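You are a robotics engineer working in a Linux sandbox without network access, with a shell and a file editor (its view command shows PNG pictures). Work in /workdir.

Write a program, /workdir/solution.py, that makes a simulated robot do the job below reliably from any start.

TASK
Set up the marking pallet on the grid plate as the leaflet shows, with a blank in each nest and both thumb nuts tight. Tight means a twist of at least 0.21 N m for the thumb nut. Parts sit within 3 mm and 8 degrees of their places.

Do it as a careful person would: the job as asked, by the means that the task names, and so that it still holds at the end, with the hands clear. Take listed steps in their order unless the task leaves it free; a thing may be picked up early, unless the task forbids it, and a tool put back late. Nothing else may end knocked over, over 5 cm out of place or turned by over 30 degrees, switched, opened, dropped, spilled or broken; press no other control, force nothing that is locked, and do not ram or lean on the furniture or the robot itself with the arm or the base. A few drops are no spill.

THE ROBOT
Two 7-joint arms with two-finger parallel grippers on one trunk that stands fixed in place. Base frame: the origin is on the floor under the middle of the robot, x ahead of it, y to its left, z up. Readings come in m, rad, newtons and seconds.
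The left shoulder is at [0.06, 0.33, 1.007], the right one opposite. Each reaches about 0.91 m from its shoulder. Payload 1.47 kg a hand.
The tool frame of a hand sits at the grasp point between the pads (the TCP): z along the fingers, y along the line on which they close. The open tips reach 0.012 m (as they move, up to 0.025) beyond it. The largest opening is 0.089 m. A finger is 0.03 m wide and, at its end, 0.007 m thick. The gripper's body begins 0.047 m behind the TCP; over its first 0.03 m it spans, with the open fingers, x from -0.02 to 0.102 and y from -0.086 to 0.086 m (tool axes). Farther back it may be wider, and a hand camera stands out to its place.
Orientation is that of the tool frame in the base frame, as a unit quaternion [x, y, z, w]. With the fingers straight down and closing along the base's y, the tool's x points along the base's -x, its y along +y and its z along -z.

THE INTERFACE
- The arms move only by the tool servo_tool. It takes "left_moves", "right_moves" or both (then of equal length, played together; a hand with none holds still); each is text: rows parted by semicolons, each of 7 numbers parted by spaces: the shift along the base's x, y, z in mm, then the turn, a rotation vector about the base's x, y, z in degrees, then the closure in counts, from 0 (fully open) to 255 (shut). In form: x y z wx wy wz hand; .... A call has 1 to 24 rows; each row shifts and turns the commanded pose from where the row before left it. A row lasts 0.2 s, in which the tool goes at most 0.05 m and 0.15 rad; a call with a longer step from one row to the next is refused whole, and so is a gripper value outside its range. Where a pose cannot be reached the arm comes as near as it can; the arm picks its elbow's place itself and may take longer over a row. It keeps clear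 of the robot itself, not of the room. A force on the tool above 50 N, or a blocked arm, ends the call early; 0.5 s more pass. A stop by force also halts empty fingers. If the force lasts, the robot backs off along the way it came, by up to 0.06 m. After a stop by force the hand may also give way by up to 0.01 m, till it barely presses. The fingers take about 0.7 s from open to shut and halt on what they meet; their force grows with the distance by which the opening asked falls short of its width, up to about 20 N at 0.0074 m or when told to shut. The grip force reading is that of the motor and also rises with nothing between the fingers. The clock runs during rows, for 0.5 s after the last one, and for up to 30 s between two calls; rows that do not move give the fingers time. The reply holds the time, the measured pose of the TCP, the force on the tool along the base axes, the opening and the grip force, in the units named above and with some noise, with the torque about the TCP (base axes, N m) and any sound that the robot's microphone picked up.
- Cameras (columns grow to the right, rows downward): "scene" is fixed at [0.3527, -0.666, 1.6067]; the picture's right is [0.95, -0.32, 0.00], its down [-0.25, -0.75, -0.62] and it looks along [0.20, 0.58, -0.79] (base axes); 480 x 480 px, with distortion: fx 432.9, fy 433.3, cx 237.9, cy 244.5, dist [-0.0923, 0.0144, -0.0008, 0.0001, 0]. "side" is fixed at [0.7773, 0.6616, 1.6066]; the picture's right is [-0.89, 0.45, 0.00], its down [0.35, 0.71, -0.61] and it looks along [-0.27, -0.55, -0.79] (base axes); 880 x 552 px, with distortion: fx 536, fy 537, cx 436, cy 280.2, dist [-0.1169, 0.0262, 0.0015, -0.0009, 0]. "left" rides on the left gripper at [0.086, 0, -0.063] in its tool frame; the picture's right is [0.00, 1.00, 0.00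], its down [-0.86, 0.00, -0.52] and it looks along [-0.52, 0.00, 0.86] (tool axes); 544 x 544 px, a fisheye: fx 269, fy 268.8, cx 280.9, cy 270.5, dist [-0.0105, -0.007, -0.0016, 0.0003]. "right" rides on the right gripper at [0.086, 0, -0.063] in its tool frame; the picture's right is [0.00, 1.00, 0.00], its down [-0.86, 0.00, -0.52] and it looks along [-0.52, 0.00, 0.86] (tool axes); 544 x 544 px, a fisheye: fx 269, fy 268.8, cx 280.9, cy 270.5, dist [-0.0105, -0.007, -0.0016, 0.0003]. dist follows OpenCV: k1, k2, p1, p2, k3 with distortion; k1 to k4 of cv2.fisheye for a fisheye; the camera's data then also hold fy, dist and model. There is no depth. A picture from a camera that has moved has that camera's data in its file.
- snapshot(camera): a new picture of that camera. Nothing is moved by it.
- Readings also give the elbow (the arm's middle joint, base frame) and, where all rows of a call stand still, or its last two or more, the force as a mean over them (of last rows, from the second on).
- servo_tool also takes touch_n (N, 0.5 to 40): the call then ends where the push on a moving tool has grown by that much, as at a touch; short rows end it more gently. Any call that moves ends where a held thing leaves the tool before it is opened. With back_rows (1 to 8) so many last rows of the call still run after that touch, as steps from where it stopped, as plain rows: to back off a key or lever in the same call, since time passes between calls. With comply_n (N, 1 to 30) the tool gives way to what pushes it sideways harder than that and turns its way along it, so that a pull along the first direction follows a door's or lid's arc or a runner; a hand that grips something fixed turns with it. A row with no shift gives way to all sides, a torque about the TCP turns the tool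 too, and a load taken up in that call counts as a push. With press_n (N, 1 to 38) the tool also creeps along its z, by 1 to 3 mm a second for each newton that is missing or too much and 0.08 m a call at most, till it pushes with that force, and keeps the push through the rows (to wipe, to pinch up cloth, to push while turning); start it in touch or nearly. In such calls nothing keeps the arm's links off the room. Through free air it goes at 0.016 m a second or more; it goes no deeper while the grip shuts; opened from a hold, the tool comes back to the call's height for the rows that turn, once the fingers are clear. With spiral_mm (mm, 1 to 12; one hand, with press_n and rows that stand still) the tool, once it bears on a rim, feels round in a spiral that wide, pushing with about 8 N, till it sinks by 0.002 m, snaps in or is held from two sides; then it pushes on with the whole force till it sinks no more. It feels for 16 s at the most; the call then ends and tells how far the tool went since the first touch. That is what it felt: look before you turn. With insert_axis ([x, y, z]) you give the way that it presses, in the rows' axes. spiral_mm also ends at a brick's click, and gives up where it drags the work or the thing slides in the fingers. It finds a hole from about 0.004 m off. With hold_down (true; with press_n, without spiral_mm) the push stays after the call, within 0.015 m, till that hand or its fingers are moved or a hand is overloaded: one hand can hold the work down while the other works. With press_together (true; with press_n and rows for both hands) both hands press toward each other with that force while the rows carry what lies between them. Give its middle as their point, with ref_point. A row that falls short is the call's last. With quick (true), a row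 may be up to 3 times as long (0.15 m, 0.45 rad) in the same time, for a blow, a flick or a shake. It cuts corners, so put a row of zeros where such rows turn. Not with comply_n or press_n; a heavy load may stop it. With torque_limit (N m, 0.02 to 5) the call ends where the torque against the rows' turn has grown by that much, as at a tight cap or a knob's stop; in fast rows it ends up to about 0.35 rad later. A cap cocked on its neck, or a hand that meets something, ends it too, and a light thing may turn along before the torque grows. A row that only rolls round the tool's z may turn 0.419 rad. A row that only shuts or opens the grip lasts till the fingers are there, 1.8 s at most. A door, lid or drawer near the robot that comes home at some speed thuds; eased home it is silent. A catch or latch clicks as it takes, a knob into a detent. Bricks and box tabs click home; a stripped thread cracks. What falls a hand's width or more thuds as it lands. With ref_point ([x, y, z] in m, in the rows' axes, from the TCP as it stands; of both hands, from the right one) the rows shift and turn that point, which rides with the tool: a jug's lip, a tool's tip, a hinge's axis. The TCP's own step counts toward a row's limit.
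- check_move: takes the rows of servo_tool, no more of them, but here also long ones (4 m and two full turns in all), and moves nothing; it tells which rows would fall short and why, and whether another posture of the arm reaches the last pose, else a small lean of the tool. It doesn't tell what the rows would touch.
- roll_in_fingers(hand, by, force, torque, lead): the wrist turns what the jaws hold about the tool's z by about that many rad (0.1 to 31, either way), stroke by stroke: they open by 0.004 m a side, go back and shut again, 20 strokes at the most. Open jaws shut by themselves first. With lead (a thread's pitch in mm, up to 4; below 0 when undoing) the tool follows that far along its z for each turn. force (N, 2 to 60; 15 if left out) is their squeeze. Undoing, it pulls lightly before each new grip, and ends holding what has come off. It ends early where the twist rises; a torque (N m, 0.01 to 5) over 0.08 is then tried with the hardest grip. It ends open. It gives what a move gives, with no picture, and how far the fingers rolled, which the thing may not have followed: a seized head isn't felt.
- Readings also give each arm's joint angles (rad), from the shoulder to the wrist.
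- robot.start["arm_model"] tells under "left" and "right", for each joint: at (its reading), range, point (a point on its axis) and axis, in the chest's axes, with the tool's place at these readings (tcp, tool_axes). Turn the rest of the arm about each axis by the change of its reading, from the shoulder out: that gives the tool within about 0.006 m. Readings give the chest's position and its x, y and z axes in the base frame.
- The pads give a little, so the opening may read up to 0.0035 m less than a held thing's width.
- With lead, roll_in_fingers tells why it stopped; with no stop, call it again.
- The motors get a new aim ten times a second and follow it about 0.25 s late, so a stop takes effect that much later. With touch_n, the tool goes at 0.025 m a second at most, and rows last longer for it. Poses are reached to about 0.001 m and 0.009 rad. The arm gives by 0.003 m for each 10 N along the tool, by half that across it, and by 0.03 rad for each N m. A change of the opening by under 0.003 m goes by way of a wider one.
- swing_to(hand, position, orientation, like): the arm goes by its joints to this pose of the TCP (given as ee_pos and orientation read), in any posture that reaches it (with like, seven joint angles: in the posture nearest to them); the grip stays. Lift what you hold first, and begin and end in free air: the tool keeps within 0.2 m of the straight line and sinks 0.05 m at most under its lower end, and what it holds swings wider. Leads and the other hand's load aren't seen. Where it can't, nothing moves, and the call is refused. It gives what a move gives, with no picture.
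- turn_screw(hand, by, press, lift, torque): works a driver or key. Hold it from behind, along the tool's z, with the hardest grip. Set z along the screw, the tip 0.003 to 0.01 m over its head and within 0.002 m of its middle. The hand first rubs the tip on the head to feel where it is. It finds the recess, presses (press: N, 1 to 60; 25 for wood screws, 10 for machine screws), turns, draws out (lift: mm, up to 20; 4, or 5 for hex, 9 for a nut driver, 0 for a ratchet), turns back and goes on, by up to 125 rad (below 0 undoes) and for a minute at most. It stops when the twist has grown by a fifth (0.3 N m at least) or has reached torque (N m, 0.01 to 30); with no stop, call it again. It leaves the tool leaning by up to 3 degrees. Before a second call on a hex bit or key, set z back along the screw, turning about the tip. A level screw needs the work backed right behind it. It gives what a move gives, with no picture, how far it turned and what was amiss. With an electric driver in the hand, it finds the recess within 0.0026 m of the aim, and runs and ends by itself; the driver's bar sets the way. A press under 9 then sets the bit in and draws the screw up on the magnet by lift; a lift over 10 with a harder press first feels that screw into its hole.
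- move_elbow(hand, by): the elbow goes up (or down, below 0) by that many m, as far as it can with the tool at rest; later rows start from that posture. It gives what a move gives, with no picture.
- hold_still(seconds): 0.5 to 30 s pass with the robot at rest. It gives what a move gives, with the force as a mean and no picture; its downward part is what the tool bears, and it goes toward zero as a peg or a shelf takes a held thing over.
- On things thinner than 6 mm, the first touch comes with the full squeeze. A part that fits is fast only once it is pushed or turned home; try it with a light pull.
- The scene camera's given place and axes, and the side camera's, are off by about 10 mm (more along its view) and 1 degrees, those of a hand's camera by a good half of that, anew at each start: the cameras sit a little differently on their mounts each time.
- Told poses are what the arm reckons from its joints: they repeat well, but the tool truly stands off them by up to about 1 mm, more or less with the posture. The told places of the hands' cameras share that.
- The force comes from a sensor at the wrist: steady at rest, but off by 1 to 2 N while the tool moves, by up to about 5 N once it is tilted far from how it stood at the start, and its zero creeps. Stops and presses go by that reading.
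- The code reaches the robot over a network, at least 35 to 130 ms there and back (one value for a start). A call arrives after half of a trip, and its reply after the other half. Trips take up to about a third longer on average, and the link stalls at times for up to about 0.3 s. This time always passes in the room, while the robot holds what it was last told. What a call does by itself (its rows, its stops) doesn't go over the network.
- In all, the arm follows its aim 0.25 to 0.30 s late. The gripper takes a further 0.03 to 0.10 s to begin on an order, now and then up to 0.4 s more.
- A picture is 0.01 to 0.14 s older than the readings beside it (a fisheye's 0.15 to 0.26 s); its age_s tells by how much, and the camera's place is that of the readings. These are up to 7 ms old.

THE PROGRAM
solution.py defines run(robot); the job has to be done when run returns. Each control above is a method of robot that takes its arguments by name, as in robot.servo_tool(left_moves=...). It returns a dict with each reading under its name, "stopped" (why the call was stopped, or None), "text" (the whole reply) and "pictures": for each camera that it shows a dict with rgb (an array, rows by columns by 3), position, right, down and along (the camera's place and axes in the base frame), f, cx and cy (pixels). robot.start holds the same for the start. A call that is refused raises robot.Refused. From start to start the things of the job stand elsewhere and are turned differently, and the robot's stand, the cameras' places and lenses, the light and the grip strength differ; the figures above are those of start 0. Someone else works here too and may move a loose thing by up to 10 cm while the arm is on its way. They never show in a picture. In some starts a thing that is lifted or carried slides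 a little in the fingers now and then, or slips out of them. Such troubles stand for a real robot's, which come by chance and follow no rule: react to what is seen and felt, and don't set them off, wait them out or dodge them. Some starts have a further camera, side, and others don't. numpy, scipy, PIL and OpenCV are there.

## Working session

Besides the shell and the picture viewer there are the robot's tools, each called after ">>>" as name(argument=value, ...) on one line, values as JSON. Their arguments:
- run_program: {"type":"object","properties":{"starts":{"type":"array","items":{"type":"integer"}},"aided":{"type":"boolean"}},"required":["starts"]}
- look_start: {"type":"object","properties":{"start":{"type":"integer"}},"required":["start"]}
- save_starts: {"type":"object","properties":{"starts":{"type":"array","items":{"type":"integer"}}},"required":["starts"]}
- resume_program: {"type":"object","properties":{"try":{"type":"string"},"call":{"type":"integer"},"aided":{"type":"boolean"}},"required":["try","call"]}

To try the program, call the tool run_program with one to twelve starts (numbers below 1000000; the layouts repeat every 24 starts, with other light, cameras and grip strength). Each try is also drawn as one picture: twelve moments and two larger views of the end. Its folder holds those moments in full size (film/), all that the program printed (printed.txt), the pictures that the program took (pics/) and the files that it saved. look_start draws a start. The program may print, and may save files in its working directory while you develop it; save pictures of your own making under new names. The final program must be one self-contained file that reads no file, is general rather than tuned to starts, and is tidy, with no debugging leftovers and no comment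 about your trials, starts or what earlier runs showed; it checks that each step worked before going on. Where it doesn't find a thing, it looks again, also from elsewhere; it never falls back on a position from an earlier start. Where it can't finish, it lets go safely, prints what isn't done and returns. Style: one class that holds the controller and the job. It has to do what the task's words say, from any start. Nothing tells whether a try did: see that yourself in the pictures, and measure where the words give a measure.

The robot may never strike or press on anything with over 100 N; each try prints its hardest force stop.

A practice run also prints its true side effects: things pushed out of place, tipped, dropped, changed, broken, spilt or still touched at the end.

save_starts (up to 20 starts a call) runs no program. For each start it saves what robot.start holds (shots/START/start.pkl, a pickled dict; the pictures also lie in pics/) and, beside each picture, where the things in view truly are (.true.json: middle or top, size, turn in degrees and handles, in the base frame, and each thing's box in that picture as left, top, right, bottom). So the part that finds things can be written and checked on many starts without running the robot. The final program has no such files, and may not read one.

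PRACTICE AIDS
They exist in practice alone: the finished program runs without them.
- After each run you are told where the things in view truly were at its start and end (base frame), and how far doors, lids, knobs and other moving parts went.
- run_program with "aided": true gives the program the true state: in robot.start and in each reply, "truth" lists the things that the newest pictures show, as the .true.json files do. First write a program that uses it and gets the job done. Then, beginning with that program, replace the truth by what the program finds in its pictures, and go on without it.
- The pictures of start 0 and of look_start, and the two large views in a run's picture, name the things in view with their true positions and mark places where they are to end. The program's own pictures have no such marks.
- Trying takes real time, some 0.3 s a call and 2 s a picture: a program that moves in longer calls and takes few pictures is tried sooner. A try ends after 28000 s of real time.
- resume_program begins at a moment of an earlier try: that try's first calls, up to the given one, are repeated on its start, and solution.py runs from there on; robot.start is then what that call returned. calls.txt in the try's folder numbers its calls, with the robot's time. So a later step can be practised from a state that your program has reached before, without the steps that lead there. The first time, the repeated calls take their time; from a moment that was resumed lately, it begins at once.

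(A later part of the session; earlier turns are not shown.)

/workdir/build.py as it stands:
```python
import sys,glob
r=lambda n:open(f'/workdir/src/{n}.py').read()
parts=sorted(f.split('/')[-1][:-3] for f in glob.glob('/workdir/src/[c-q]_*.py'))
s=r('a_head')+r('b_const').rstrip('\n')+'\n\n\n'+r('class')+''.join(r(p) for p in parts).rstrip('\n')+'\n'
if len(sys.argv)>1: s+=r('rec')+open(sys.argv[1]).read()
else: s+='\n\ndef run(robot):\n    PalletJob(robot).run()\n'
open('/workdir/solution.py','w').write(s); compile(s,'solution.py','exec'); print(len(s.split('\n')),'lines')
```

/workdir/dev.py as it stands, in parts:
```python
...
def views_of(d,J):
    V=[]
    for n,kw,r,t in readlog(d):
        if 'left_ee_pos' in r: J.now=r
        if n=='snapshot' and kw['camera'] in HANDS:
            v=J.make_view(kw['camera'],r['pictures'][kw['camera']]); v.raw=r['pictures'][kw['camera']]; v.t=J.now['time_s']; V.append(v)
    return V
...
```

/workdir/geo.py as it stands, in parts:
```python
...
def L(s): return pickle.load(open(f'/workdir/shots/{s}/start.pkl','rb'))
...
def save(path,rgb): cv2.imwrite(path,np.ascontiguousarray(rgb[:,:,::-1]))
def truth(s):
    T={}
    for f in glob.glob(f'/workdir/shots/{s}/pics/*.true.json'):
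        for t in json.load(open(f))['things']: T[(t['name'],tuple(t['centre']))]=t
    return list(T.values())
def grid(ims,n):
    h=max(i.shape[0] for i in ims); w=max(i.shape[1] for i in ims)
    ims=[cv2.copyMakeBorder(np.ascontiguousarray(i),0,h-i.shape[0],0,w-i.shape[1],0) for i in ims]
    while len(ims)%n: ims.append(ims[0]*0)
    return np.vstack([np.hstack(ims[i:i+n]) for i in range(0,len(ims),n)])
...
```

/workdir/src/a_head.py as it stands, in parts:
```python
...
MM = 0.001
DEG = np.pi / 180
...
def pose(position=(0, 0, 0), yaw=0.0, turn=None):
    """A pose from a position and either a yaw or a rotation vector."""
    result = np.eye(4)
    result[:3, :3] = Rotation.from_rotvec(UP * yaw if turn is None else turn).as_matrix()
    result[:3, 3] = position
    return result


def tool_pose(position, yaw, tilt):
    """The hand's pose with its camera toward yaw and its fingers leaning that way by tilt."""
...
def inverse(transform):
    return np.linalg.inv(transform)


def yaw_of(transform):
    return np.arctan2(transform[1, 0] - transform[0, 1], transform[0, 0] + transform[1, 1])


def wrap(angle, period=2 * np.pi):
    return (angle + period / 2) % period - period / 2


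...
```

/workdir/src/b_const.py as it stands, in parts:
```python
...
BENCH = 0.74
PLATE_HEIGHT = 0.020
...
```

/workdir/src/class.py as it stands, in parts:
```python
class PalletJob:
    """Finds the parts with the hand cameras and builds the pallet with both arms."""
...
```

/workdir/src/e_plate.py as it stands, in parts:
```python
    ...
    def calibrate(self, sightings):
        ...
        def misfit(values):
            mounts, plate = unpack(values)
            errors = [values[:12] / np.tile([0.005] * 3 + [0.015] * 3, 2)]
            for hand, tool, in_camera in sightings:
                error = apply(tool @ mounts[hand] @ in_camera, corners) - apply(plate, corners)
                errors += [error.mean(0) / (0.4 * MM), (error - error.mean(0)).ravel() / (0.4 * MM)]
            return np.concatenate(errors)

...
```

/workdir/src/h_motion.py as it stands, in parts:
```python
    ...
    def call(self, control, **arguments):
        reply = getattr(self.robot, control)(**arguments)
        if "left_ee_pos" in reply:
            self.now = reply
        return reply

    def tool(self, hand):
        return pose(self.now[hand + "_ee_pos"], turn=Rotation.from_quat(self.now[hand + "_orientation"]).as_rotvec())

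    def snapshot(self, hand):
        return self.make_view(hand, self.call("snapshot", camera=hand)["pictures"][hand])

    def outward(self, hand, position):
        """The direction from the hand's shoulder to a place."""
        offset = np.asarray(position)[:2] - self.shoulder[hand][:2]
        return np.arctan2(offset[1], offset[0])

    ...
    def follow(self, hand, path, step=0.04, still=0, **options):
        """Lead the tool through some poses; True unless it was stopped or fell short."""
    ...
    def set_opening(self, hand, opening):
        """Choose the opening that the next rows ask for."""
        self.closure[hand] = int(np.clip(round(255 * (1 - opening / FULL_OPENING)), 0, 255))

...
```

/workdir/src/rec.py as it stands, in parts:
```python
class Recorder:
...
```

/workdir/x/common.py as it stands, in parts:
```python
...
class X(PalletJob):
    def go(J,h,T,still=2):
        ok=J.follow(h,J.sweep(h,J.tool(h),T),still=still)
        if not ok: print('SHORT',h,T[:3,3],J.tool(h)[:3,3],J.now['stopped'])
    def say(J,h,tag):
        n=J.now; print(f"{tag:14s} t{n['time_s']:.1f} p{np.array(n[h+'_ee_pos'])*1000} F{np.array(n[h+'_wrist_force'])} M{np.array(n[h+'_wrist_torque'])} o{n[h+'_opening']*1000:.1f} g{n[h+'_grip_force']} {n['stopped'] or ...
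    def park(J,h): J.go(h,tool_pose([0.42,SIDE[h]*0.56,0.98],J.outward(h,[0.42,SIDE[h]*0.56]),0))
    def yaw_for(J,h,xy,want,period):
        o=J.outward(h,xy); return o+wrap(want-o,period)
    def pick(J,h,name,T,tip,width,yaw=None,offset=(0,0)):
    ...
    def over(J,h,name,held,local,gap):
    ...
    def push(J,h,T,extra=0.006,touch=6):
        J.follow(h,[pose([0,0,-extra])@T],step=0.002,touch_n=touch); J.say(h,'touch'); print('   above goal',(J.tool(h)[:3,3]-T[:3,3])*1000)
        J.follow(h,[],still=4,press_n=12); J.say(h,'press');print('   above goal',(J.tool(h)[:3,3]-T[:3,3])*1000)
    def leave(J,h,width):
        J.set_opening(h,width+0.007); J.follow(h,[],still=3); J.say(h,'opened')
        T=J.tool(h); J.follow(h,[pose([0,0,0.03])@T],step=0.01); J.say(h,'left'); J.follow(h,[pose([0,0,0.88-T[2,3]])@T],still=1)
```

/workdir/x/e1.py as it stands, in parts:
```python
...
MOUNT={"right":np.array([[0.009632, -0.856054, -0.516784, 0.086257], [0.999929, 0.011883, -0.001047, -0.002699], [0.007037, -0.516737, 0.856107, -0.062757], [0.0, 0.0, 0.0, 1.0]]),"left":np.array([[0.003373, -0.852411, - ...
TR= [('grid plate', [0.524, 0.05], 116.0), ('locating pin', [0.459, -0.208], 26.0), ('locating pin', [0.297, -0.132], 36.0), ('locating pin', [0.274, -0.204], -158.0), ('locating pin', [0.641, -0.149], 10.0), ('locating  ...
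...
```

View /workdir/v/a.png

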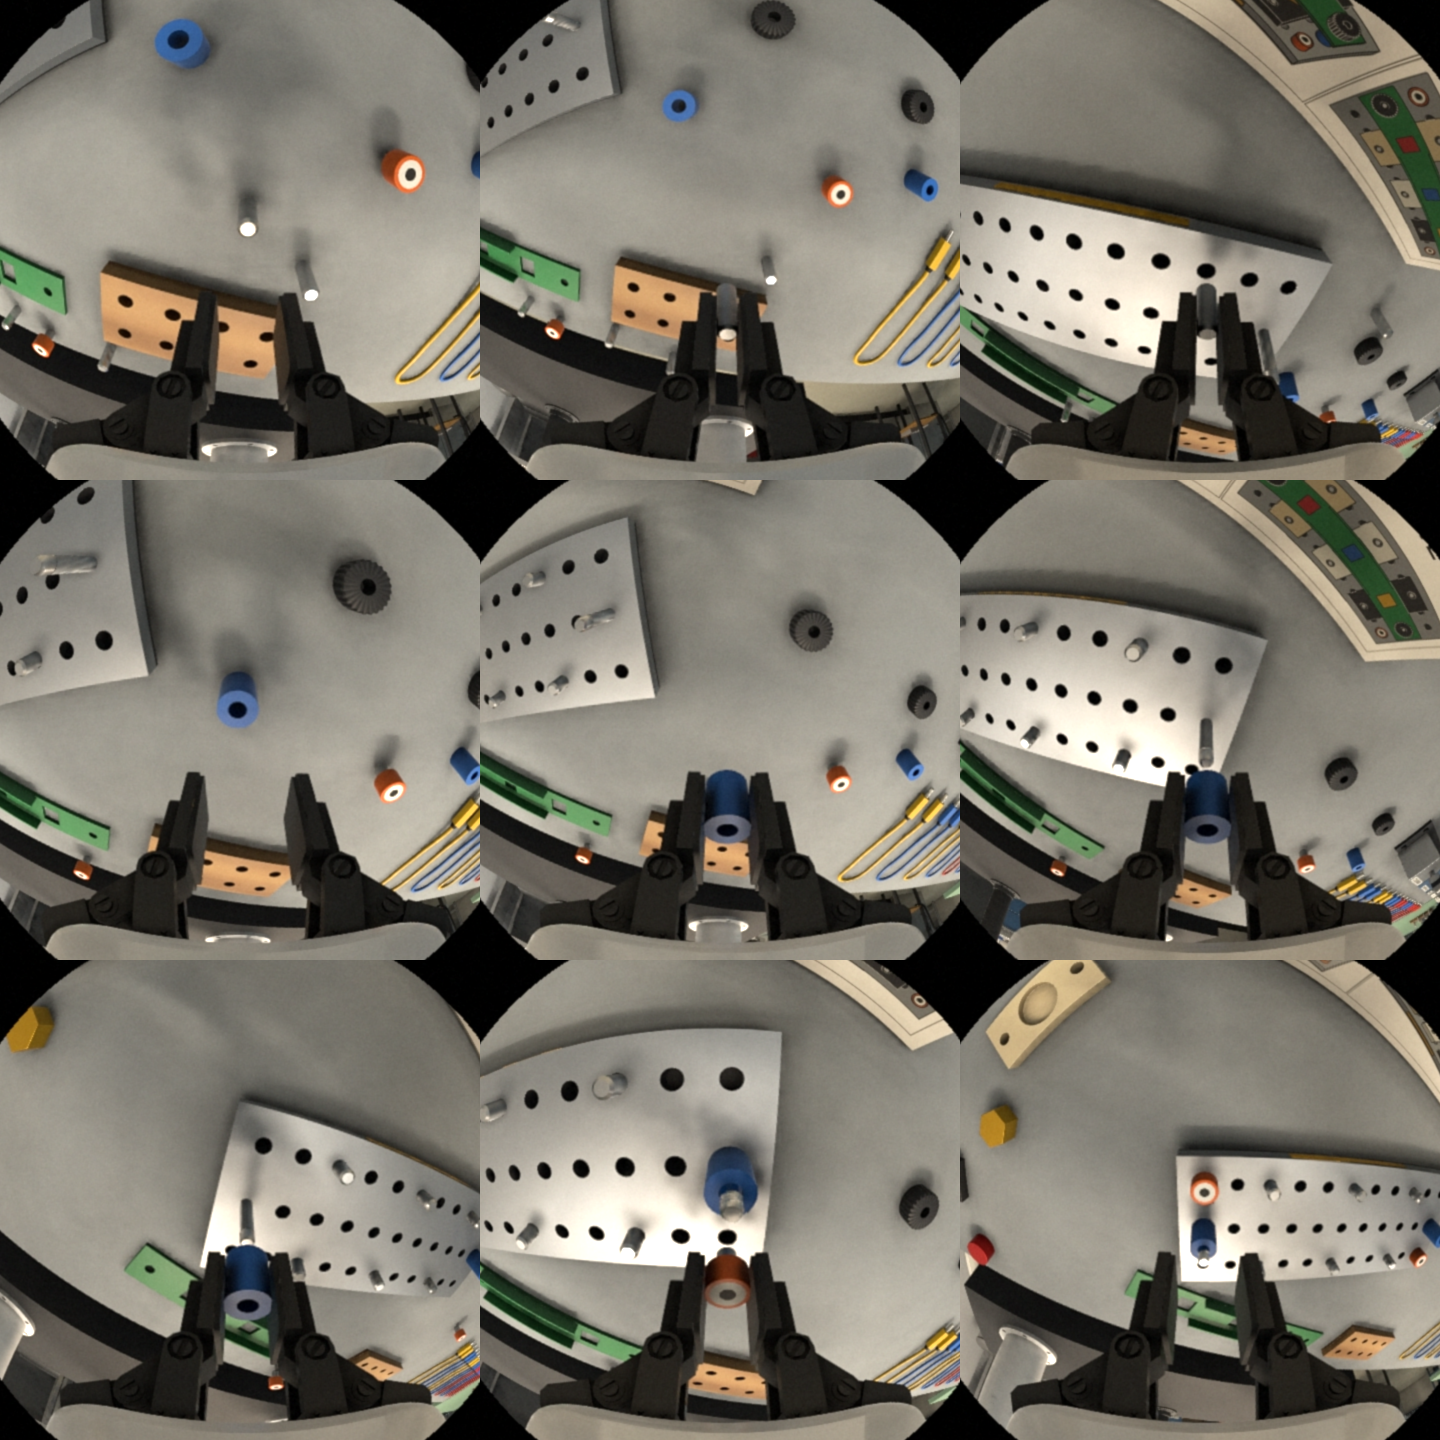

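```bash
cd /workdir && tail -3 runs/008_start3/calls.txt | cut -c1-150; python3 - <<'E'
s=open('src/e_plate.py').read()
s=s.replace("errors = [values[:12] / np.tile([0.005] * 3 + [0.015] * 3, 2)]","errors = [values[:12] / np.tile([0.005] * 3 + [0.015] * 3, 2), (values[14:15] - BENCH - PLATE_HEIGHT) / (0.3 * MM)]")
open('src/e_plate.py','w').write(s)
s=open('x/common.py').read()
s=s.replace("""{n['stopped'] or ''}",'|'.join(l for l in n['text'].split('\\n') if not l.startswith(('left_','right_','time_s','chest')))[:300])""","""",'|'.join(l for l in n['text'].split('\\n') if not l.startswith(('left_','right_','time_s','chest','left joints','right joints'))).replace('the force on the tool changed by as much as was asked','TOUCH').replace("; the commanded pose now lies on the row's line, as far along as the tool got",'')[:400])""")
s=s.replace("J.follow(h,[],still=4,press_n=12); J.say(h,'press');print('   above goal',(J.tool(h)[:3,3]-T[:3,3])*1000)","""for k in range(4):
            J.follow(h,[],still=4,press_n=10); J.say(h,'press');print('   above goal',(J.tool(h)[:3,3]-T[:3,3])*1000)
            if J.now[h+'_wrist_force'][2]>7: break""")
open('x/common.py','w').write(s)
E
sed -i 's/^for s in (0,1,3.*/for s in map(int,sys.argv[1:]):/; /^for n,kw,r,t in readlog/,$d' t1.py; python3 t1.py 3 0
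cat x/common.py > x/e2.py; python3 - >> x/e2.py <<'E'
import pickle,numpy as np
from geo import *
M,P=pickle.load(open('runs/007_start3/cal.pkl','rb'))
print('MOUNT={'+','.join(f'"{h}":np.array({np.round(M[h],6).tolist()})' for h in M)+'}')
print('TR=',[(t['name'],t['centre'][:2],t['yaw']) for t in truth(3)])
E
cat >> x/e2.py <<'E'
def T0(n): return [pose([*c,0.74],y*DEG) for m,c,y in TR if m==n]
def run(robot):
    J=X(Recorder(robot)); J.mount=MOUNT; J.P=pose([0.524,0.05,0.76],116*DEG); J.placed=[]
    h='left'; Y=yaw_of(J.P)
    def do(name,tn,tip,w,period,local,gap,phase=np.pi/2):
        T=T0(tn)[0]; yaw=J.yaw_for(h,T[:2,3],yaw_of(T)+phase,period) if period else None
        held=J.pick(h,name,T,tip,w,yaw); J.want=J.yaw_for(h,J.P[:2,3],Y+np.pi/2,np.pi)
        if period:
            k=np.round(wrap(J.want-np.arctan2(*(J.P@local@inverse(held))[1::-1,0]))/period); local=local@pose(yaw=k*period)
        G=J.over(h,name,held,local,gap); J.push(h,G); J.leave(h,w); J.snapshot(h)
    for n,x in (('round',-75),('oblong',0),('hexagon',75)): do(n+' nest',n+' nest',0.003,0.05,np.pi,pose([x*MM,0,0]),0.02)
    do('round blank','cylinder cap',0.011,0.036,0,pose([-.075,0,.006]),0.012)
    do('oblong blank','spool cover',0.011,0.028,np.pi,pose([0,0,.006]),0.012)
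    do('hexagon blank','gland blank',0.011,0.032,np.pi/3,pose([.075,0,.006]),0.012)
    do('mask','marking mask',0.004,0.044,np.pi,pose([0,0,.026]),0.02,0)
    J.park(h); h='right'
    held=J.pick(h,'nut',pose([.615,-.19,.74]),0.003,0.028); J.want=J.outward(h,J.P[:2,3])
    G=J.over(h,'nut',held,pose([-.125,0,.032]),0.014)
    J.follow(h,[G],step=0.002,touch_n=3); J.say(h,'touch'); print('   above goal',(J.tool(h)[:3,3]-G[:3,3])*1000)
E
python3 build.py x/e2.py
```

```text
164 253.1 s snapshot
165 259.4 s servo_tool
166 262.7 s servo_tool
3 30/0/0.82 31/0/0.83 29/0/0.70 30/0/0.84 31/0/0.91 31/0/0.90 29/0/0.91 31/0/0.89 [ 0.49 -0.31  0.49] 0.24 [-0.29 -0.12  0.34] 0.22 [-2.7  -0.93  1.82 -5.51  3.22  4.84]
0 30/0/0.89 31/0/0.89 31/0/0.90 31/0/0.79 31/0/0.91 31/0/0.91 31/0/0.90 30/0/0.79 [-1.16  0.58 -0.24] 0.26 [-0.57  0.82 -0.21] 0.4 [-4.65  0.25 -0.09  3.09 -5.66 -2.91]
532 lines
```

>>> resume_program(try="008_start3", call=166)

```text
start 3: the program ran to its end; ended at 478 s after 133 calls; force stops 0; side effects: mp nut0 is still touched; picture: runs/009_start3/film.png
truly, at the start (base frame, m): grid plate middle [0.524, 0.05, 0.771], turned 116.0 degrees; locating pin middle [0.459, -0.208, 0.755], turned 26.0 degrees; locating pin middle [0.297, -0.132, 0.755], turned 36.0 degrees; locating pin middle [0.274, -0.204, 0.755], turned -158.0 degrees; locating pin middle [0.641, -0.149, 0.755], turned 10.0 degrees; locating pin middle [0.432, -0.254, 0.755], turned -134.0 degrees; locating pin middle [0.293, -0.017, 0.755], turned -54.0 degrees; camera target middle [0.513, -0.275, 0.753], turned -26.0 degrees; camera target middle [0.278, -0.059, 0.753], turned -49.0 degrees; round nest middle [0.588, 0.359, 0.747], turned 58.0 degrees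; cylinder cap middle [0.304, 0.393, 0.75], turned -68.0 degrees; oblong nest middle [0.493, 0.502, 0.747], turned 113.0 degrees; spool cover middle [0.719, 0.389, 0.75], turned -156.0 degrees; hexagon nest middle [0.387, 0.471, 0.747], turned 9.0 degrees; gland blank middle [0.477, 0.368, 0.75], turned 152.0 degrees; marking mask middle [0.351, 0.053, 0.749], turned -93.0 degrees
truly, at the end (base frame, m): grid plate middle [0.524, 0.049, 0.771], turned 116.0 degrees; locating pin middle [0.592, -0.002, 0.761], turned 47.0 degrees; locating pin middle [0.52, -0.036, 0.761], turned 35.0 degrees; locating pin middle [0.56, 0.066, 0.761], turned -148.0 degrees; locating pin middle [0.487, 0.032, 0.761], turned 30.0 degrees; locating pin middle [0.527, 0.134, 0.761], turned -108.0 degrees; locating pin middle [0.455, 0.099, 0.761], turned -76.0 degrees; camera target middle [0.541, -0.081, 0.76], turned -8.0 degrees; camera target middle [0.506, 0.179, 0.76], turned -75.0 degrees; round nest middle [0.556, -0.018, 0.767], turned 115.0 degrees; cylinder cap middle [0.556, -0.019, 0.777], turned -61.0 degrees; oblong nest middle [0.524, 0.049, 0.767], turned 115.0 degrees; spool cover middle [0.525, 0.049, 0.777], turned -65.0 degrees; hexagon nest middle [0.469, 0.127, 0.767], turned -98.0 degrees; gland blank middle [0.537, 0.294, 0.75], turned -75.0 degrees; marking mask middle [0.524, 0.049, 0.796], turned 115.0 degrees
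0.01] o0.0 g15.8  stopped in row 8 (left hand): the held thing left the tool; the commanded pose is now the measured one
plate [-0.56 -1.26 -0.92  0.    0.   -3.06] 0.7 510
held [ 0.67  0.07  0.    0.   -6.12  0.  ] 0.15 76
over           t416.3 p[488.8 116.3 812.5] F[ 0.   0.3 -0.3] M[-0.05  0.   -0.01] o0.0 g16.0  
touch          t418.9 p[490.2 115.9 794.1] F[ 0.3  0.9 -0.2] M[-0.11  0.05 -0.02] o0.0 g15.9  
   above goal [ 0.45  0.07 -6.18]
press          t420.4 p[490.7 115.7 790.7] F[-3.   3.5 10.1] M[-0.06  0.3  -0.06] o0.0 g14.5  
   above goal [ 0.95 -0.13 -9.58]
opened         t422.4 p[490.6 115.8 790.5] F[ 0.1  0.5 -0.6] M[-0.08  0.01 -0.01] o40.5 g0.0  
left           t423.9 p[490.3 116.3 816.2] F[ 0.2  0.6 -0.8] M[-0.09  0.03 -0.02] o40.5 g0.1  
mask fit [  0.05  -1.37   0.     0.     0.   -12.1 ] 0.52
down           t432.4 p[351.   51.8 767.6] F[-0.3  0.6  0.2] M[-0.09 -0.03 -0.02] o60.5 g0.1  
shut           t434.0 p[350.9  51.8 767.6] F[-0.8  1.6  2.7] M[ 0.1   0.12 -0.03] o44.0 g19.9  
lifted         t436.3 p[351.2  51.6 858. ] F[ 0.   0.5 -2.3] M[-0.08  0.   -0.02] o44.0 g20.1  
plate [-1.94  0.22 -1.5   0.    0.   -5.02] 0.66 287
held [ 1.05 -0.22  0.    0.   12.28  0.  ] 0.52 887
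over           t446.4 p[522.1  49.8 832.7] F[ 0.   0.1 -1.7] M[-0.02 -0.01 -0.02] o44.0 g20.3  
touch          t449.5 p[522.6  49.6 813.7] F[0.1 0.9 1.6] M[-0.02 -0.01 -0.02] o44.0 g19.7  stopped in row 12 (left hand): TOUCH
   above goal [ 0.43 -0.5   1.6 ]
press          t451.0 p[523.1  49.3 813.8] F[-1.   1.3  7.3] M[-0.07 -0.01  0.  ] o44.0 g19.9  
   above goal [ 0.93 -0.8   1.7 ]
opened         t453.6 p[522.9  49.3 813.8] F[0.4 0.6 0. ] M[-0.09  0.06 -0.01] o50.4 g0.0  
left           t455.1 p[521.9  49.8 838.8] F[ 0.   0.5 -0.2] M[-0.09  0.01 -0.02] o50.4 g0.1  
nut fit [-2.22 -0.52  0.    0.    0.    0.  ] 0.66
down           t467.4 p[ 613.  -190.1  767.3] F[-0.2 -0.4 -0.1] M[ 0.06 -0.02  0.  ] o43.6 g0.1  
shut           t469.2 p[ 612.8 -190.2  767.6] F[ 0.  -0.3 -0.2] M[0.03 0.   0.  ] o27.3 g19.7  
lifted         t471.5 p[ 613.3 -191.1  858. ] F[-0.1 -0.2 -0.3] M[ 0.02 -0.01  0.  ] o27.3 g20.2  
plate [-1.28 -0.94 -0.16  0.    0.   -3.47] 0.77 248
held [ -1.48  -0.23   0.     0.   -82.13   0.  ] 0.65 90
over           t476.1 p[576.9 -63.9 833.4] F[ 0.3 -0.4 -0.4] M[0.05 0.04 0.01] o27.3 g19.7  
touch          t477.6 p[577.5 -63.3 827.4] F[ 2.3  1.4 -2.1] M[0.04 0.   0.  ] o27.3 g19.9  stopped in row 4 (right hand): TOUCH
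   above goal [0.37 0.02 7.96]
```

```bash
cd /workdir; sed -e 's/stopped in row \([0-9]*\) ([a-z]* hand): /r\1 /' runs/009_start3/printed.txt | cut -c1-150 | head -82; cat > t4.py <<'E'
from dev import *
J=PalletJob(); V=views_of(sys.argv[1],J); print(len(V))
idx=[int(i) for i in sys.argv[2].split(',')]
ims=[cv2.resize(np.clip(V[i].image*110/np.median(V[i].image[100:400,100:440]),0,255).astype(np.uint8)[20:500,40:520],(400,400),interpolation=cv2.INTER_AREA) for i in idx]
save('v/a.png',grid(ims,4))
E
python3 t4.py runs/009_start3 2,3,6,8,9,10,11,14,18,19,26,30
```

```text
round nest fit [ 0.21 -0.7   0.    0.    0.   -6.48] 0.94
down           t268.5 p[588.1 357.7 766.3] F[-0.2 -0.1  0.3] M[ 0.02 -0.02  0.  ] o66.0 g0.1  
shut           t270.1 p[588.1 357.6 766.4] F[-0.6  0.   0.1] M[-0.04 -0.06 -0.01] o49.9 g19.6  
lifted         t272.4 p[588.3 359.  855.4] F[-0.1  0.3 -0.6] M[-0.06  0.    0.  ] o49.9 g19.8  
plate [-0.05 -0.9   0.51  0.    0.   -6.03] 0.77 865
held [0.01 0.09 0.   0.   2.28 0.  ] 0.72 443
over           t278.8 p[556.5 -17.7 807.3] F[ 0.3  0.  -0.8] M[-0.02  0.05  0.  ] o49.9 g20.4  
touch          t282.3 p[557.6 -18.1 786.6] F[0.3 0.3 0.4] M[-0.11  0.04  0.02] o49.9 g19.9  r14 TOUCH
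   above goal [ 0.92  0.28 -0.31]
press          t283.7 p[557.9 -18.5 786.6] F[-2.6  2.1 10.5] M[-0.01  0.23  0.15] o49.9 g20.1  
   above goal [ 1.22 -0.12 -0.31]
opened         t286.0 p[557.3 -17.6 786.2] F[-1.7  2.8  0.8] M[-0.09 -0.01 -0.03] o56.1 g0.1  
left           t287.5 p[556.  -18.1 810.2] F[-0.2  1.  -0.5] M[0.   0.05 0.  ] o56.3 g0.0  
oblong nest fit [-0.03 -0.46  0.    0.    0.    2.23] 0.92
down           t296.2 p[492.8 501.7 765.5] F[0.1 0.6 0.5] M[-0.1   0.02  0.  ] o65.6 g0.0  
shut           t298.1 p[492.8 501.6 765.6] F[0.1 0.1 0.5] M[-0.02  0.01 -0.01] o49.9 g20.1  
lifted         t300.3 p[492.4 501.6 855.1] F[-0.2  0.4 -0.9] M[-0.07 -0.02 -0.01] o49.9 g20.0  
plate [ 0.05 -1.19  0.35  0.    0.   -3.94] 0.7 828
held [-0.11 -0.13  0.    0.    0.43  0.  ] 0.83 472
over           t308.6 p[523.3  48.5 805.6] F[ 0.1  0.5 -1. ] M[-0.09  0.02 -0.01] o49.9 g19.6  
touch          t311.9 p[524.   48.2 785.7] F[ 0.3  0.5 -0.3] M[-0.08  0.04 -0.01] o49.9 g20.3  r13 TOUCH
   above goal [ 0.12 -0.65 -0.25]
press          t313.3 p[524.4  48.1 785.6] F[-0.8  2.2  8.2] M[-0.01  0.31 -0.09] o49.9 g19.6  
   above goal [ 0.52 -0.75 -0.35]
opened         t315.6 p[524.4  48.2 785.7] F[-0.4  0.8  0. ] M[-0.13 -0.05  0.  ] o56.3 g0.0  
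left           t317.0 p[523.6  48.1 810.6] F[-0.2  0.4  0.2] M[-0.07 -0.01  0.  ] o56.3 g0.1  
hexagon nest fit [  0.17  -0.5    0.     0.     0.   -13.85] 0.71
down           t325.3 p[387.7 470.5 765.6] F[-0.1  0.1  0.1] M[-0.03 -0.01 -0.01] o65.6 g0.1  
shut           t326.9 p[387.6 470.4 765.5] F[0.4 0.5 0.1] M[-0.1   0.04  0.01] o49.9 g19.9  
lifted         t329.1 p[386.9 471.1 856.1] F[-0.1  0.2 -0.9] M[-0.04 -0.01 -0.01] o49.9 g19.9  
plate [-0.01 -1.09  0.18  0.    0.   -3.57] 0.73 438
held [ 0.14 -0.17  0.    0.   13.88  0.  ] 0.54 443
over           t337.0 p[491.  116.  805.8] F[ 0.1  0.5 -0.6] M[-0.07  0.03  0.  ] o49.9 g19.8  
touch          t340.2 p[492.  115.6 786.8] F[0.2 0.7 0.4] M[-0.1  -0.03 -0.01] o49.9 g20.0  r13 TOUCH
   above goal [ 0.8  -0.77  1.12]
press          t341.7 p[492.  115.6 786.7] F[-1.5  1.   8.5] M[ 0.19 -0.02  0.1 ] o49.9 g20.2  
   above goal [ 0.8  -0.77  1.02]
opened         t343.5 p[492.1 115.3 786.8] F[ 0.  -1.2 -0.5] M[-0.07 -0.03  0.02] o56.3 g0.0  
left           t345.0 p[491.3 115.7 811.7] F[ 0.9 -1.4 -0.6] M[-0.04  0.01 -0.02] o56.1 g0.1  
round blank fit [ 0.65 -0.14  0.    0.    0.    0.  ] 0.83
down           t352.6 p[305.3 393.4 774.8] F[0.3 0.3 0.4] M[-0.06  0.05  0.  ] o51.7 g0.1  
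shut           t354.5 p[305.2 393.2 774.9] F[0.2 0.3 0.5] M[-0.03  0.01  0.  ] o36.1 g20.2  
lifted         t356.7 p[304.1 392.7 865.9] F[-0.1  0.6 -0.7] M[-0.1  -0.01 -0.01] o36.1 g20.0  
plate [-0.04 -0.34  0.31  0.    0.   -5.45] 0.68 554
held [-0.34 -0.02  0.    0.   23.84  0.  ] 0.94 101
over           t364.2 p[557.1 -17.7 813.7] F[ 0.1  0.  -0.4] M[ 0.    0.01 -0.01] o36.1 g20.1  
touch          t366.7 p[557.4 -17.9 802.6] F[0.3 0.6 0.1] M[-0.06  0.03 -0.01] o36.1 g20.0  r10 TOUCH
   above goal [0.26 0.01 1.39]
press          t368.2 p[558.2 -18.2 802.3] F[-2.   1.6  9.3] M[ 0.01  0.07 -0.01] o36.1 g20.4  
   above goal [ 1.06 -0.29  1.09]
opened         t370.6 p[558.1 -18.2 802.5] F[ 0.1  0.4 -0.1] M[-0.07  0.03  0.  ] o42.9 g0.1  
left           t372.1 p[557.  -17.9 826.2] F[-0.1  0.1 -0.2] M[-0.03 -0.02 -0.01] o42.9 g0.2  
oblong blank fit [ -0.02  -0.24   0.     0.     0.   -18.9 ] 0.62
down           t381.6 p[719.2 388.2 776.2] F[-0.4  1.2  0.2] M[-0.18 -0.05 -0.01] o44.0 g0.1  
shut           t383.2 p[719.2 388.4 776.5] F[0.4 0.  0.2] M[-0.04  0.05 -0.02] o27.9 g19.9  
lifted         t385.5 p[719.5 388.8 865.6] F[ 0.3  0.2 -0.7] M[-0.04  0.06 -0.02] o27.9 g19.4  
plate [-0.23 -0.85  0.21  0.    0.   -3.94] 0.66 644
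held [-0.1   0.31  0.    0.   44.87  0.  ] 0.82 100
over           t392.1 p[524.6  49.4 814.6] F[ 0.2  0.5 -0.5] M[-0.08  0.04  0.  ] o27.9 g20.5  
touch          t394.5 p[525.1  49.2 803.2] F[-0.1  0.5  0.3] M[-0.07 -0.01 -0.01] o27.9 g19.7  r9 TOUCH
   above goal [0.87 0.05 0.49]
press          t396.0 p[525.2  48.9 803. ] F[-2.5  2.5  9.5] M[-0.02  0.05 -0.01] o27.9 g20.5  
   above goal [ 0.97 -0.25  0.29]
opened         t398.2 p[525.2  48.9 803.2] F[0.  0.5 0. ] M[-0.09 -0.01 -0.01] o35.2 g0.0  
left           t399.7 p[524.4  49.4 826.8] F[ 0.5  0.  -0.2] M[-0.01  0.07 -0.01] o35.2 g0.1  
hexagon blank fit [  1.    -1.47   0.     0.     0.   -21.9 ] 0.57
down           t407.0 p[477.  366.4 775.2] F[0.3 0.5 0.2] M[-0.08  0.05 -0.01] o48.4 g0.0  
shut           t408.6 p[476.9 366.4 775.2] F[ 0.1  0.2 -0.1] M[-0.03  0.03 -0.01] o31.9 g19.9  
lifted         t411.0 p[478.9 366.5 866.4] F[0.1 0.6 0. ] M[-0.11  0.02 -0.01] o0.0 g15.8  r8 the held thing left the tool; the commanded pose is now 
plate [-0.56 -1.26 -0.92  0.    0.   -3.06] 0.7 510
held [ 0.67  0.07  0.    0.   -6.12  0.  ] 0.15 76
over           t416.3 p[488.8 116.3 812.5] F[ 0.   0.3 -0.3] M[-0.05  0.   -0.01] o0.0 g16.0  
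touch          t418.9 p[490.2 115.9 794.1] F[ 0.3  0.9 -0.2] M[-0.11  0.05 -0.02] o0.0 g15.9  
   above goal [ 0.45  0.07 -6.18]
press          t420.4 p[490.7 115.7 790.7] F[-3.   3.5 10.1] M[-0.06  0.3  -0.06] o0.0 g14.5  
   above goal [ 0.95 -0.13 -9.58]
opened         t422.4 p[490.6 115.8 790.5] F[ 0.1  0.5 -0.6] M[-0.08  0.01 -0.01] o40.5 g0.0  
left           t423.9 p[490.3 116.3 816.2] F[ 0.2  0.6 -0.8] M[-0.09  0.03 -0.02] o40.5 g0.1  
mask fit [  0.05  -1.37   0.     0.     0.   -12.1 ] 0.52
down           t432.4 p[351.   51.8 767.6] F[-0.3  0.6  0.2] M[-0.09 -0.03 -0.02] o60.5 g0.1  
shut           t434.0 p[350.9  51.8 767.6] F[-0.8  1.6  2.7] M[ 0.1   0.12 -0.03] o44.0 g19.9  
lifted         t436.3 p[351.2  51.6 858. ] F[ 0.   0.5 -2.3] M[-0.08  0.   -0.02] o44.0 g20.1  
31
```

View /workdir/v/a.png

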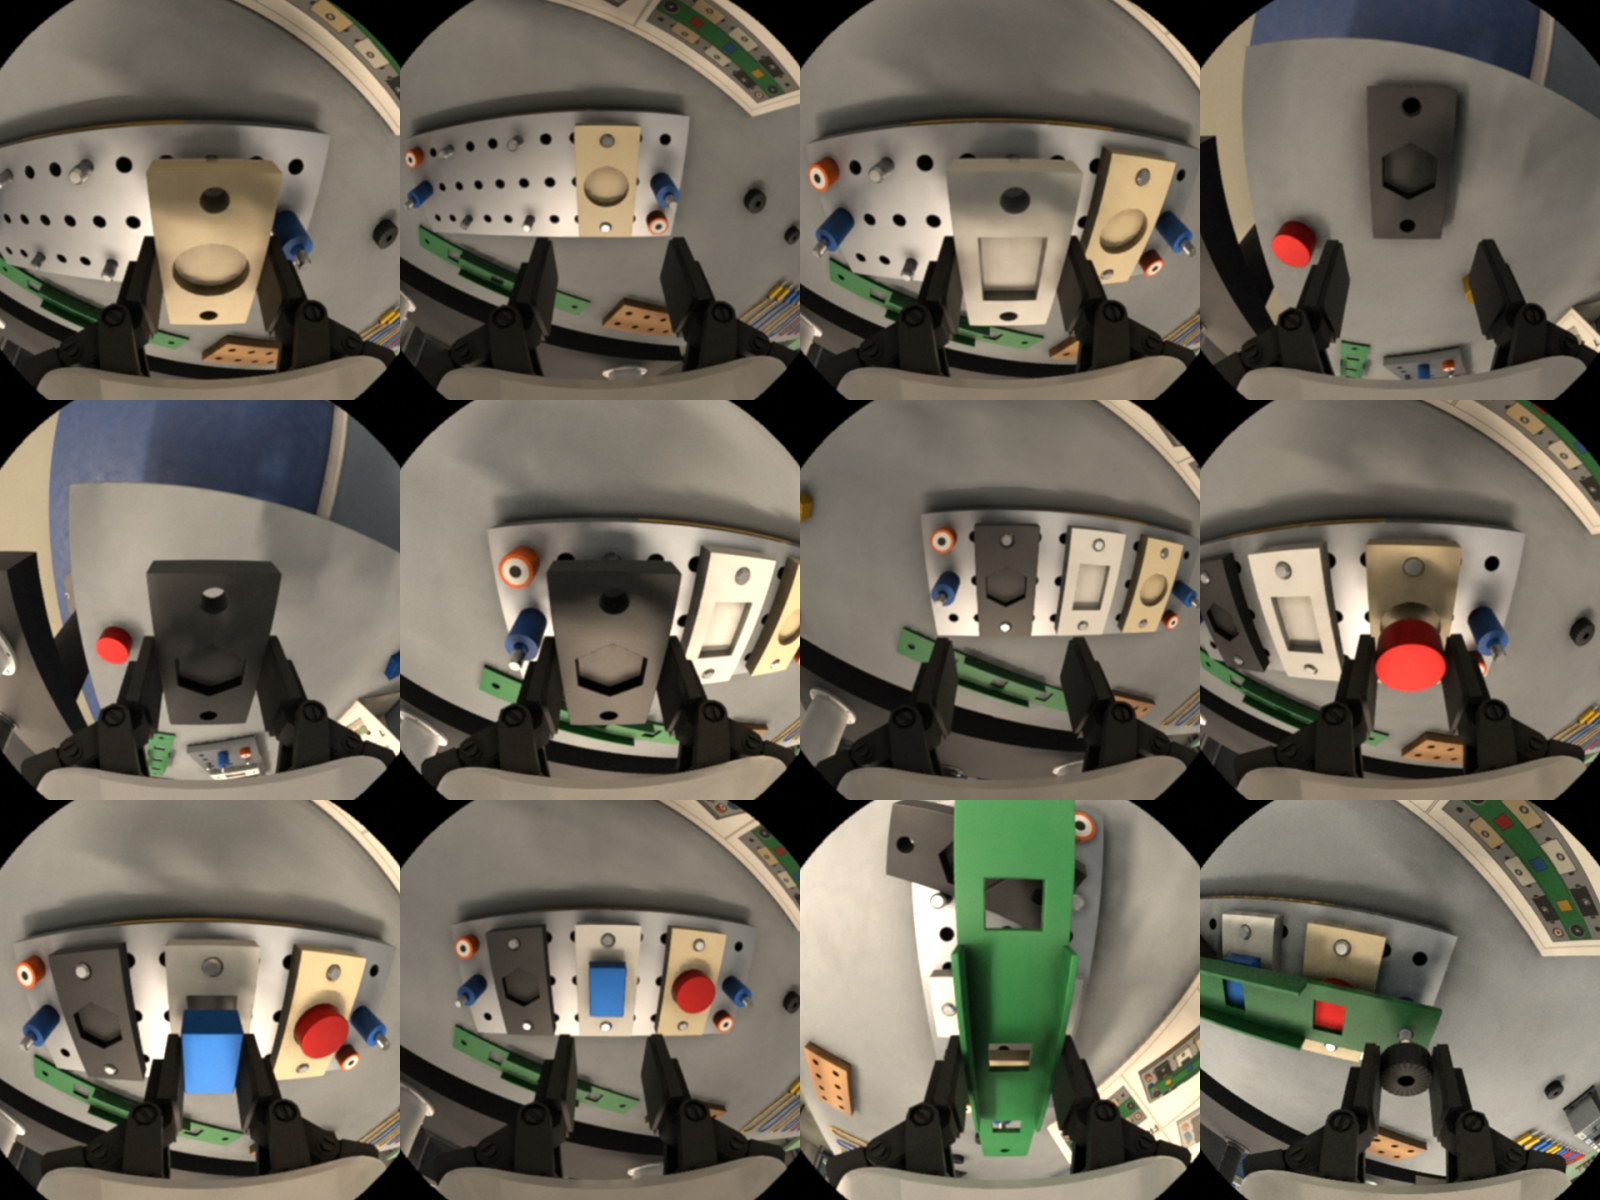

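```bash
cd /workdir
tail -2 runs/009_start3/calls.txt; head -2 runs/009_start3/calls.txt
cat x/common.py > x/e3.py; cat >> x/e3.py <<'E'
def run(robot):
    J=X(Recorder(robot)); h='right'; J.closure[h]=255
    J.say(h,'start'); J.call('hold_still',seconds=0.5); J.say(h,'still')
    for k in range(4):
        r=J.call('roll_in_fingers',hand=h,by=16,force=15,torque=0.3,lead=1.25); J.say(h,'roll'); print(np.array(r[h+'_joint angles']),{k:v for k,v in r.items() if not k.startswith(('left','right','chest','text','pict'))})
        J.snapshot(h)
E
python3 build.py x/e3.py
```

```text
298 476.1 s servo_tool
299 477.6 s servo_tool
1 5.5 s servo_tool
2 7.4 s servo_tool
517 lines
```

>>> resume_program(try="009_start3", call=299)

```text
start 3: the program ran to its end; ended at 637 s after 9 calls; force stops 0; side effects: none; picture: runs/010_start3/film.png
truly, at the start (base frame, m): grid plate middle [0.524, 0.05, 0.771], turned 116.0 degrees; locating pin middle [0.459, -0.208, 0.755], turned 26.0 degrees; locating pin middle [0.297, -0.132, 0.755], turned 36.0 degrees; locating pin middle [0.274, -0.204, 0.755], turned -158.0 degrees; locating pin middle [0.641, -0.149, 0.755], turned 10.0 degrees; locating pin middle [0.432, -0.254, 0.755], turned -134.0 degrees; locating pin middle [0.293, -0.017, 0.755], turned -54.0 degrees; camera target middle [0.513, -0.275, 0.753], turned -26.0 degrees; camera target middle [0.278, -0.059, 0.753], turned -49.0 degrees; round nest middle [0.588, 0.359, 0.747], turned 58.0 degrees; cylinder cap middle [0.304, 0.393, 0.75], turned -68.0 degrees; oblong nest middle [0.493, 0.502, 0.747], turned 113.0 degrees; spool cover middle [0.719, 0.389, 0.75], turned -156.0 degrees; hexagon nest middle [0.387, 0.471, 0.747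], turned 9.0 degrees; gland blank middle [0.477, 0.368, 0.75], turned 152.0 degrees; marking mask middle [0.351, 0.053, 0.749], turned -93.0 degrees
truly, at the end (base frame, m): grid plate middle [0.524, 0.049, 0.771], turned 116.0 degrees; locating pin middle [0.592, -0.002, 0.761], turned 47.0 degrees; locating pin middle [0.519, -0.036, 0.761], turned 35.0 degrees; locating pin middle [0.56, 0.066, 0.761], turned -150.0 degrees; locating pin middle [0.488, 0.032, 0.761], turned 30.0 degrees; locating pin middle [0.527, 0.134, 0.761], turned -105.0 degrees; locating pin middle [0.455, 0.099, 0.761], turned -71.0 degrees; camera target middle [0.541, -0.081, 0.76], turned -8.0 degrees; camera target middle [0.506, 0.179, 0.76], turned -75.0 degrees; round nest middle [0.556, -0.018, 0.767], turned 115.0 degrees; cylinder cap middle [0.556, -0.019, 0.777], turned -58.0 degrees; oblong nest middle [0.524, 0.049, 0.767], turned 115.0 degrees; spool cover middle [0.525, 0.049, 0.777], turned -65.0 degrees; hexagon nest middle [0.491, 0.116, 0.767], turned -64.0 degrees; gland blank middle [0.49, 0.116, 0.777], turned 176.0 degrees; marking mask middle [0.523, 0.049, 0.796], turned 116.0 degrees
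start          t477.5 p[577.6 -63.2 827.2] F[0.4 0.  0.4] M[-0.01  0.02  0.01] o27.3 g19.5  stopped in row 5 (right hand): TOUCH
still          t478.6 p[577.6 -63.2 827.2] F[ 0.6 -0.1 -0.1] M[0.04 0.06 0.01] o27.3 g20.2  
roll           t530.1 p[577.6 -63.4 823.2] F[-0.1 -0.3 -0.5] M[ 0.01 -0.02  0.01] o41.6 g0.0  fingers rolled: 16.005|strokes: 6
[ 0.95  0.61 -0.57  1.73  0.41  0.92  2.97] {'stopped': None, 'time_s': 530.1, 'fingers rolled': 16.005, 'strokes': 6}
roll           t590.1 p[578.2 -63.2 820.6] F[-0.2 -0.2 -0.3] M[ 0.02 -0.02  0.01] o41.6 g0.1  fingers rolled: 15.708|strokes: 6
[ 0.87  0.59 -0.46  1.74  0.32  0.88  3.03] {'stopped': None, 'time_s': 590.1, 'fingers rolled': 15.708, 'strokes': 6}
roll           t625.3 p[577.7 -63.3 819.9] F[ 0.1 -0.3 -0.1] M[0.03 0.02 0.01] o41.6 g0.1  fingers rolled: 5.393|strokes: 4|stopped: the twist at the wrist rose to the torque asked for
[ 0.69  0.55 -0.24  1.75  0.15  0.86  2.04] {'stopped': 'the twist at the wrist rose to the torque asked for', 'time_s': 625.3, 'fingers rolled': 5.393, 'strokes': 4}
roll           t637.2 p[577.7 -62.8 819.9] F[ 0.  -0.3  0.2] M[0.03 0.   0.01] o41.6 g0.0  fingers rolled: 0.017|strokes: 2|stopped: the twist at the wrist rose to the torque asked for
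[ 0.69  0.56 -0.25  1.74  0.16  0.87  2.06] {'stopped': 'the twist at the wrist rose to the torque asked for', 'time_s': 637.2, 'fingers rolled': 0.017, 'strokes': 2}
```

```bash
cd /workdir
python3 t4.py runs/010_start3 0,1,2,3; python3 - <<'E'
import cv2,numpy as np,glob
a=cv2.imread('/workdir/v/a.png'); f=cv2.imread('/workdir/runs/010_start3/film.png'); print(f.shape)
f=f[f.shape[0]*55//100:]; f=cv2.resize(f,(1600,int(f.shape[0]*1600/f.shape[1])),interpolation=cv2.INTER_AREA)
cv2.imwrite('/workdir/v/a.png',np.vstack([a,f]))
E
```

```text
4
(1000, 1280, 3)
```

View /workdir/v/a.png

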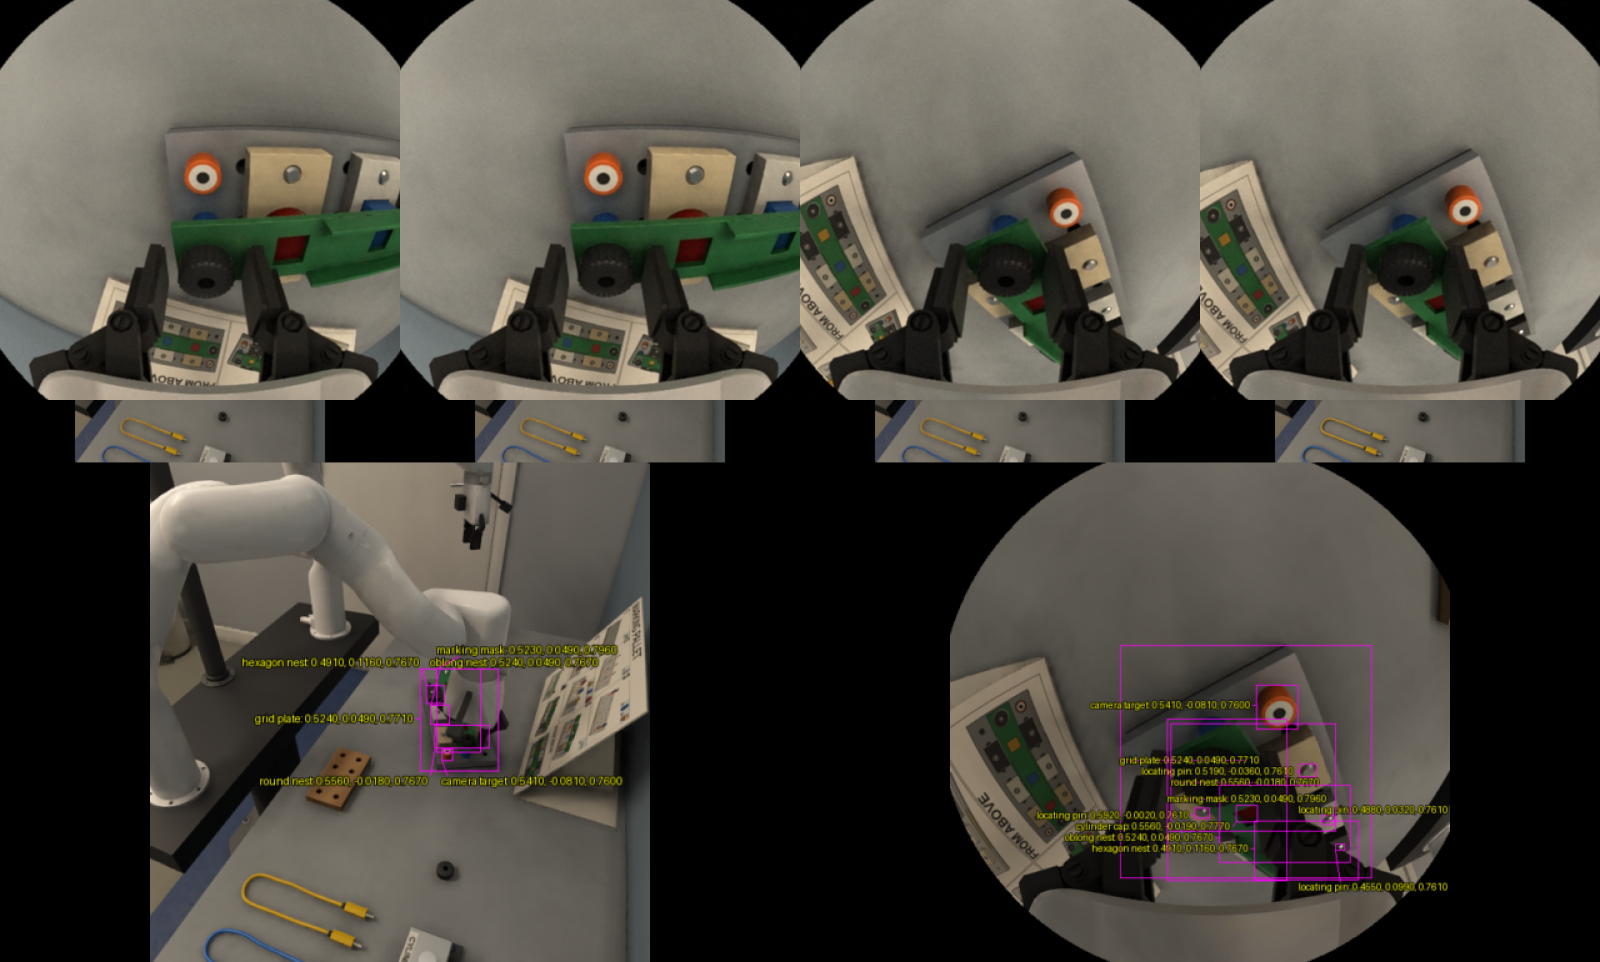

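```bash
cd /workdir
python3 - <<'E'
from geo import *
s=L(3); m=s['arm_model']['right']; print({k:np.round(v,3).tolist() for k,v in m.items()})
E
cat x/common.py > x/e4.py; cat >> x/e4.py <<'E'
def run(robot):
    J=X(Recorder(robot)); h='right'; J.closure[h]=255
    T=J.tool(h); c=T[:3,3].copy(); yaw=J.outward(h,c); z=c[2]; total=0
    def at(a,z): return tool_pose([c[0],c[1],z],a,0)
    def turn(a0,a1,z0,z1,step,**o):
        n=int(np.ceil(abs(a1-a0)/step)); rows='; '.join([f'0 0 {(z1-z0)/n*1000:.4f} 0 0 {(a1-a0)/n/DEG:.3f} {J.closure[h]}']*n)
        return J.call('servo_tool',right_moves=rows,**o)
    a=np.arctan2(T[1,0],T[0,0]); lo=yaw-1.5
    for k in range(14):
        z1=z-(a-lo)*0.00125/2/np.pi
        r=turn(a,lo,z,z1,0.3 if total<30 else 0.13,torque_limit=0.12); T=J.tool(h); b=yaw+wrap(np.arctan2(T[1,0],T[0,0])-yaw); total+=a-b; z-=(a-b)*0.00125/2/np.pi; J.say(h,f'turn {total:.1f}')
        if r['stopped']: break
        J.set_opening(h,0.036); J.follow(h,[],still=1)
        turn(b,yaw+1.5,z,z,0.41); a=yaw+1.5
        J.closure[h]=255; J.follow(h,[],still=1); J.say(h,'regrip')
    for k in range(14):
        turn(0,-0.04,0,0,0.02); J.say(h,f'more {np.arctan2(J.tool(h)[1,0],J.tool(h)[0,0]):.3f}')
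        if J.now[h+'_wrist_torque'][2]>0.42: break
    J.call('hold_still',seconds=2); J.say(h,'still')
    J.leave(h,0.028); J.snapshot(h)
    J.go(h,tool_pose([0.45,-0.15,0.95],0,0))
    J.go('left',tool_pose([0.45,0.3,1.05],-0.3,0))
    J.set_opening('left',1)
    J.go('left',tool_pose([0.45,0.12,0.97],-np.pi/2,75*DEG))
    for a,o in ((0,0.0),(-np.pi/2,0.05),(np.pi/2,0.05),(0,0.05),(0,0.089)):
        J.set_opening(h,o); J.go(h,tool_pose([0.45,-0.03 if a<1 else -0.1,0.94],a,0),4); J.snapshot('left')
E
python3 build.py x/e4.py
```

```text
537 linesTraceback (most recent call last):
  File "<stdin>", line 2, in <module>
    return _wrapfunc(a, 'round', decimals=decimals, out=out)
    return _wrapit(obj, method, *args, **kwds)
    result = getattr(arr, method)(*args, **kwds)
numpy._core._exceptions._UFuncOutputCastingError: Cannot cast ufunc 'multiply' output from dtype('float64') to dtype('bool') with casting rule 'same_kind'
```

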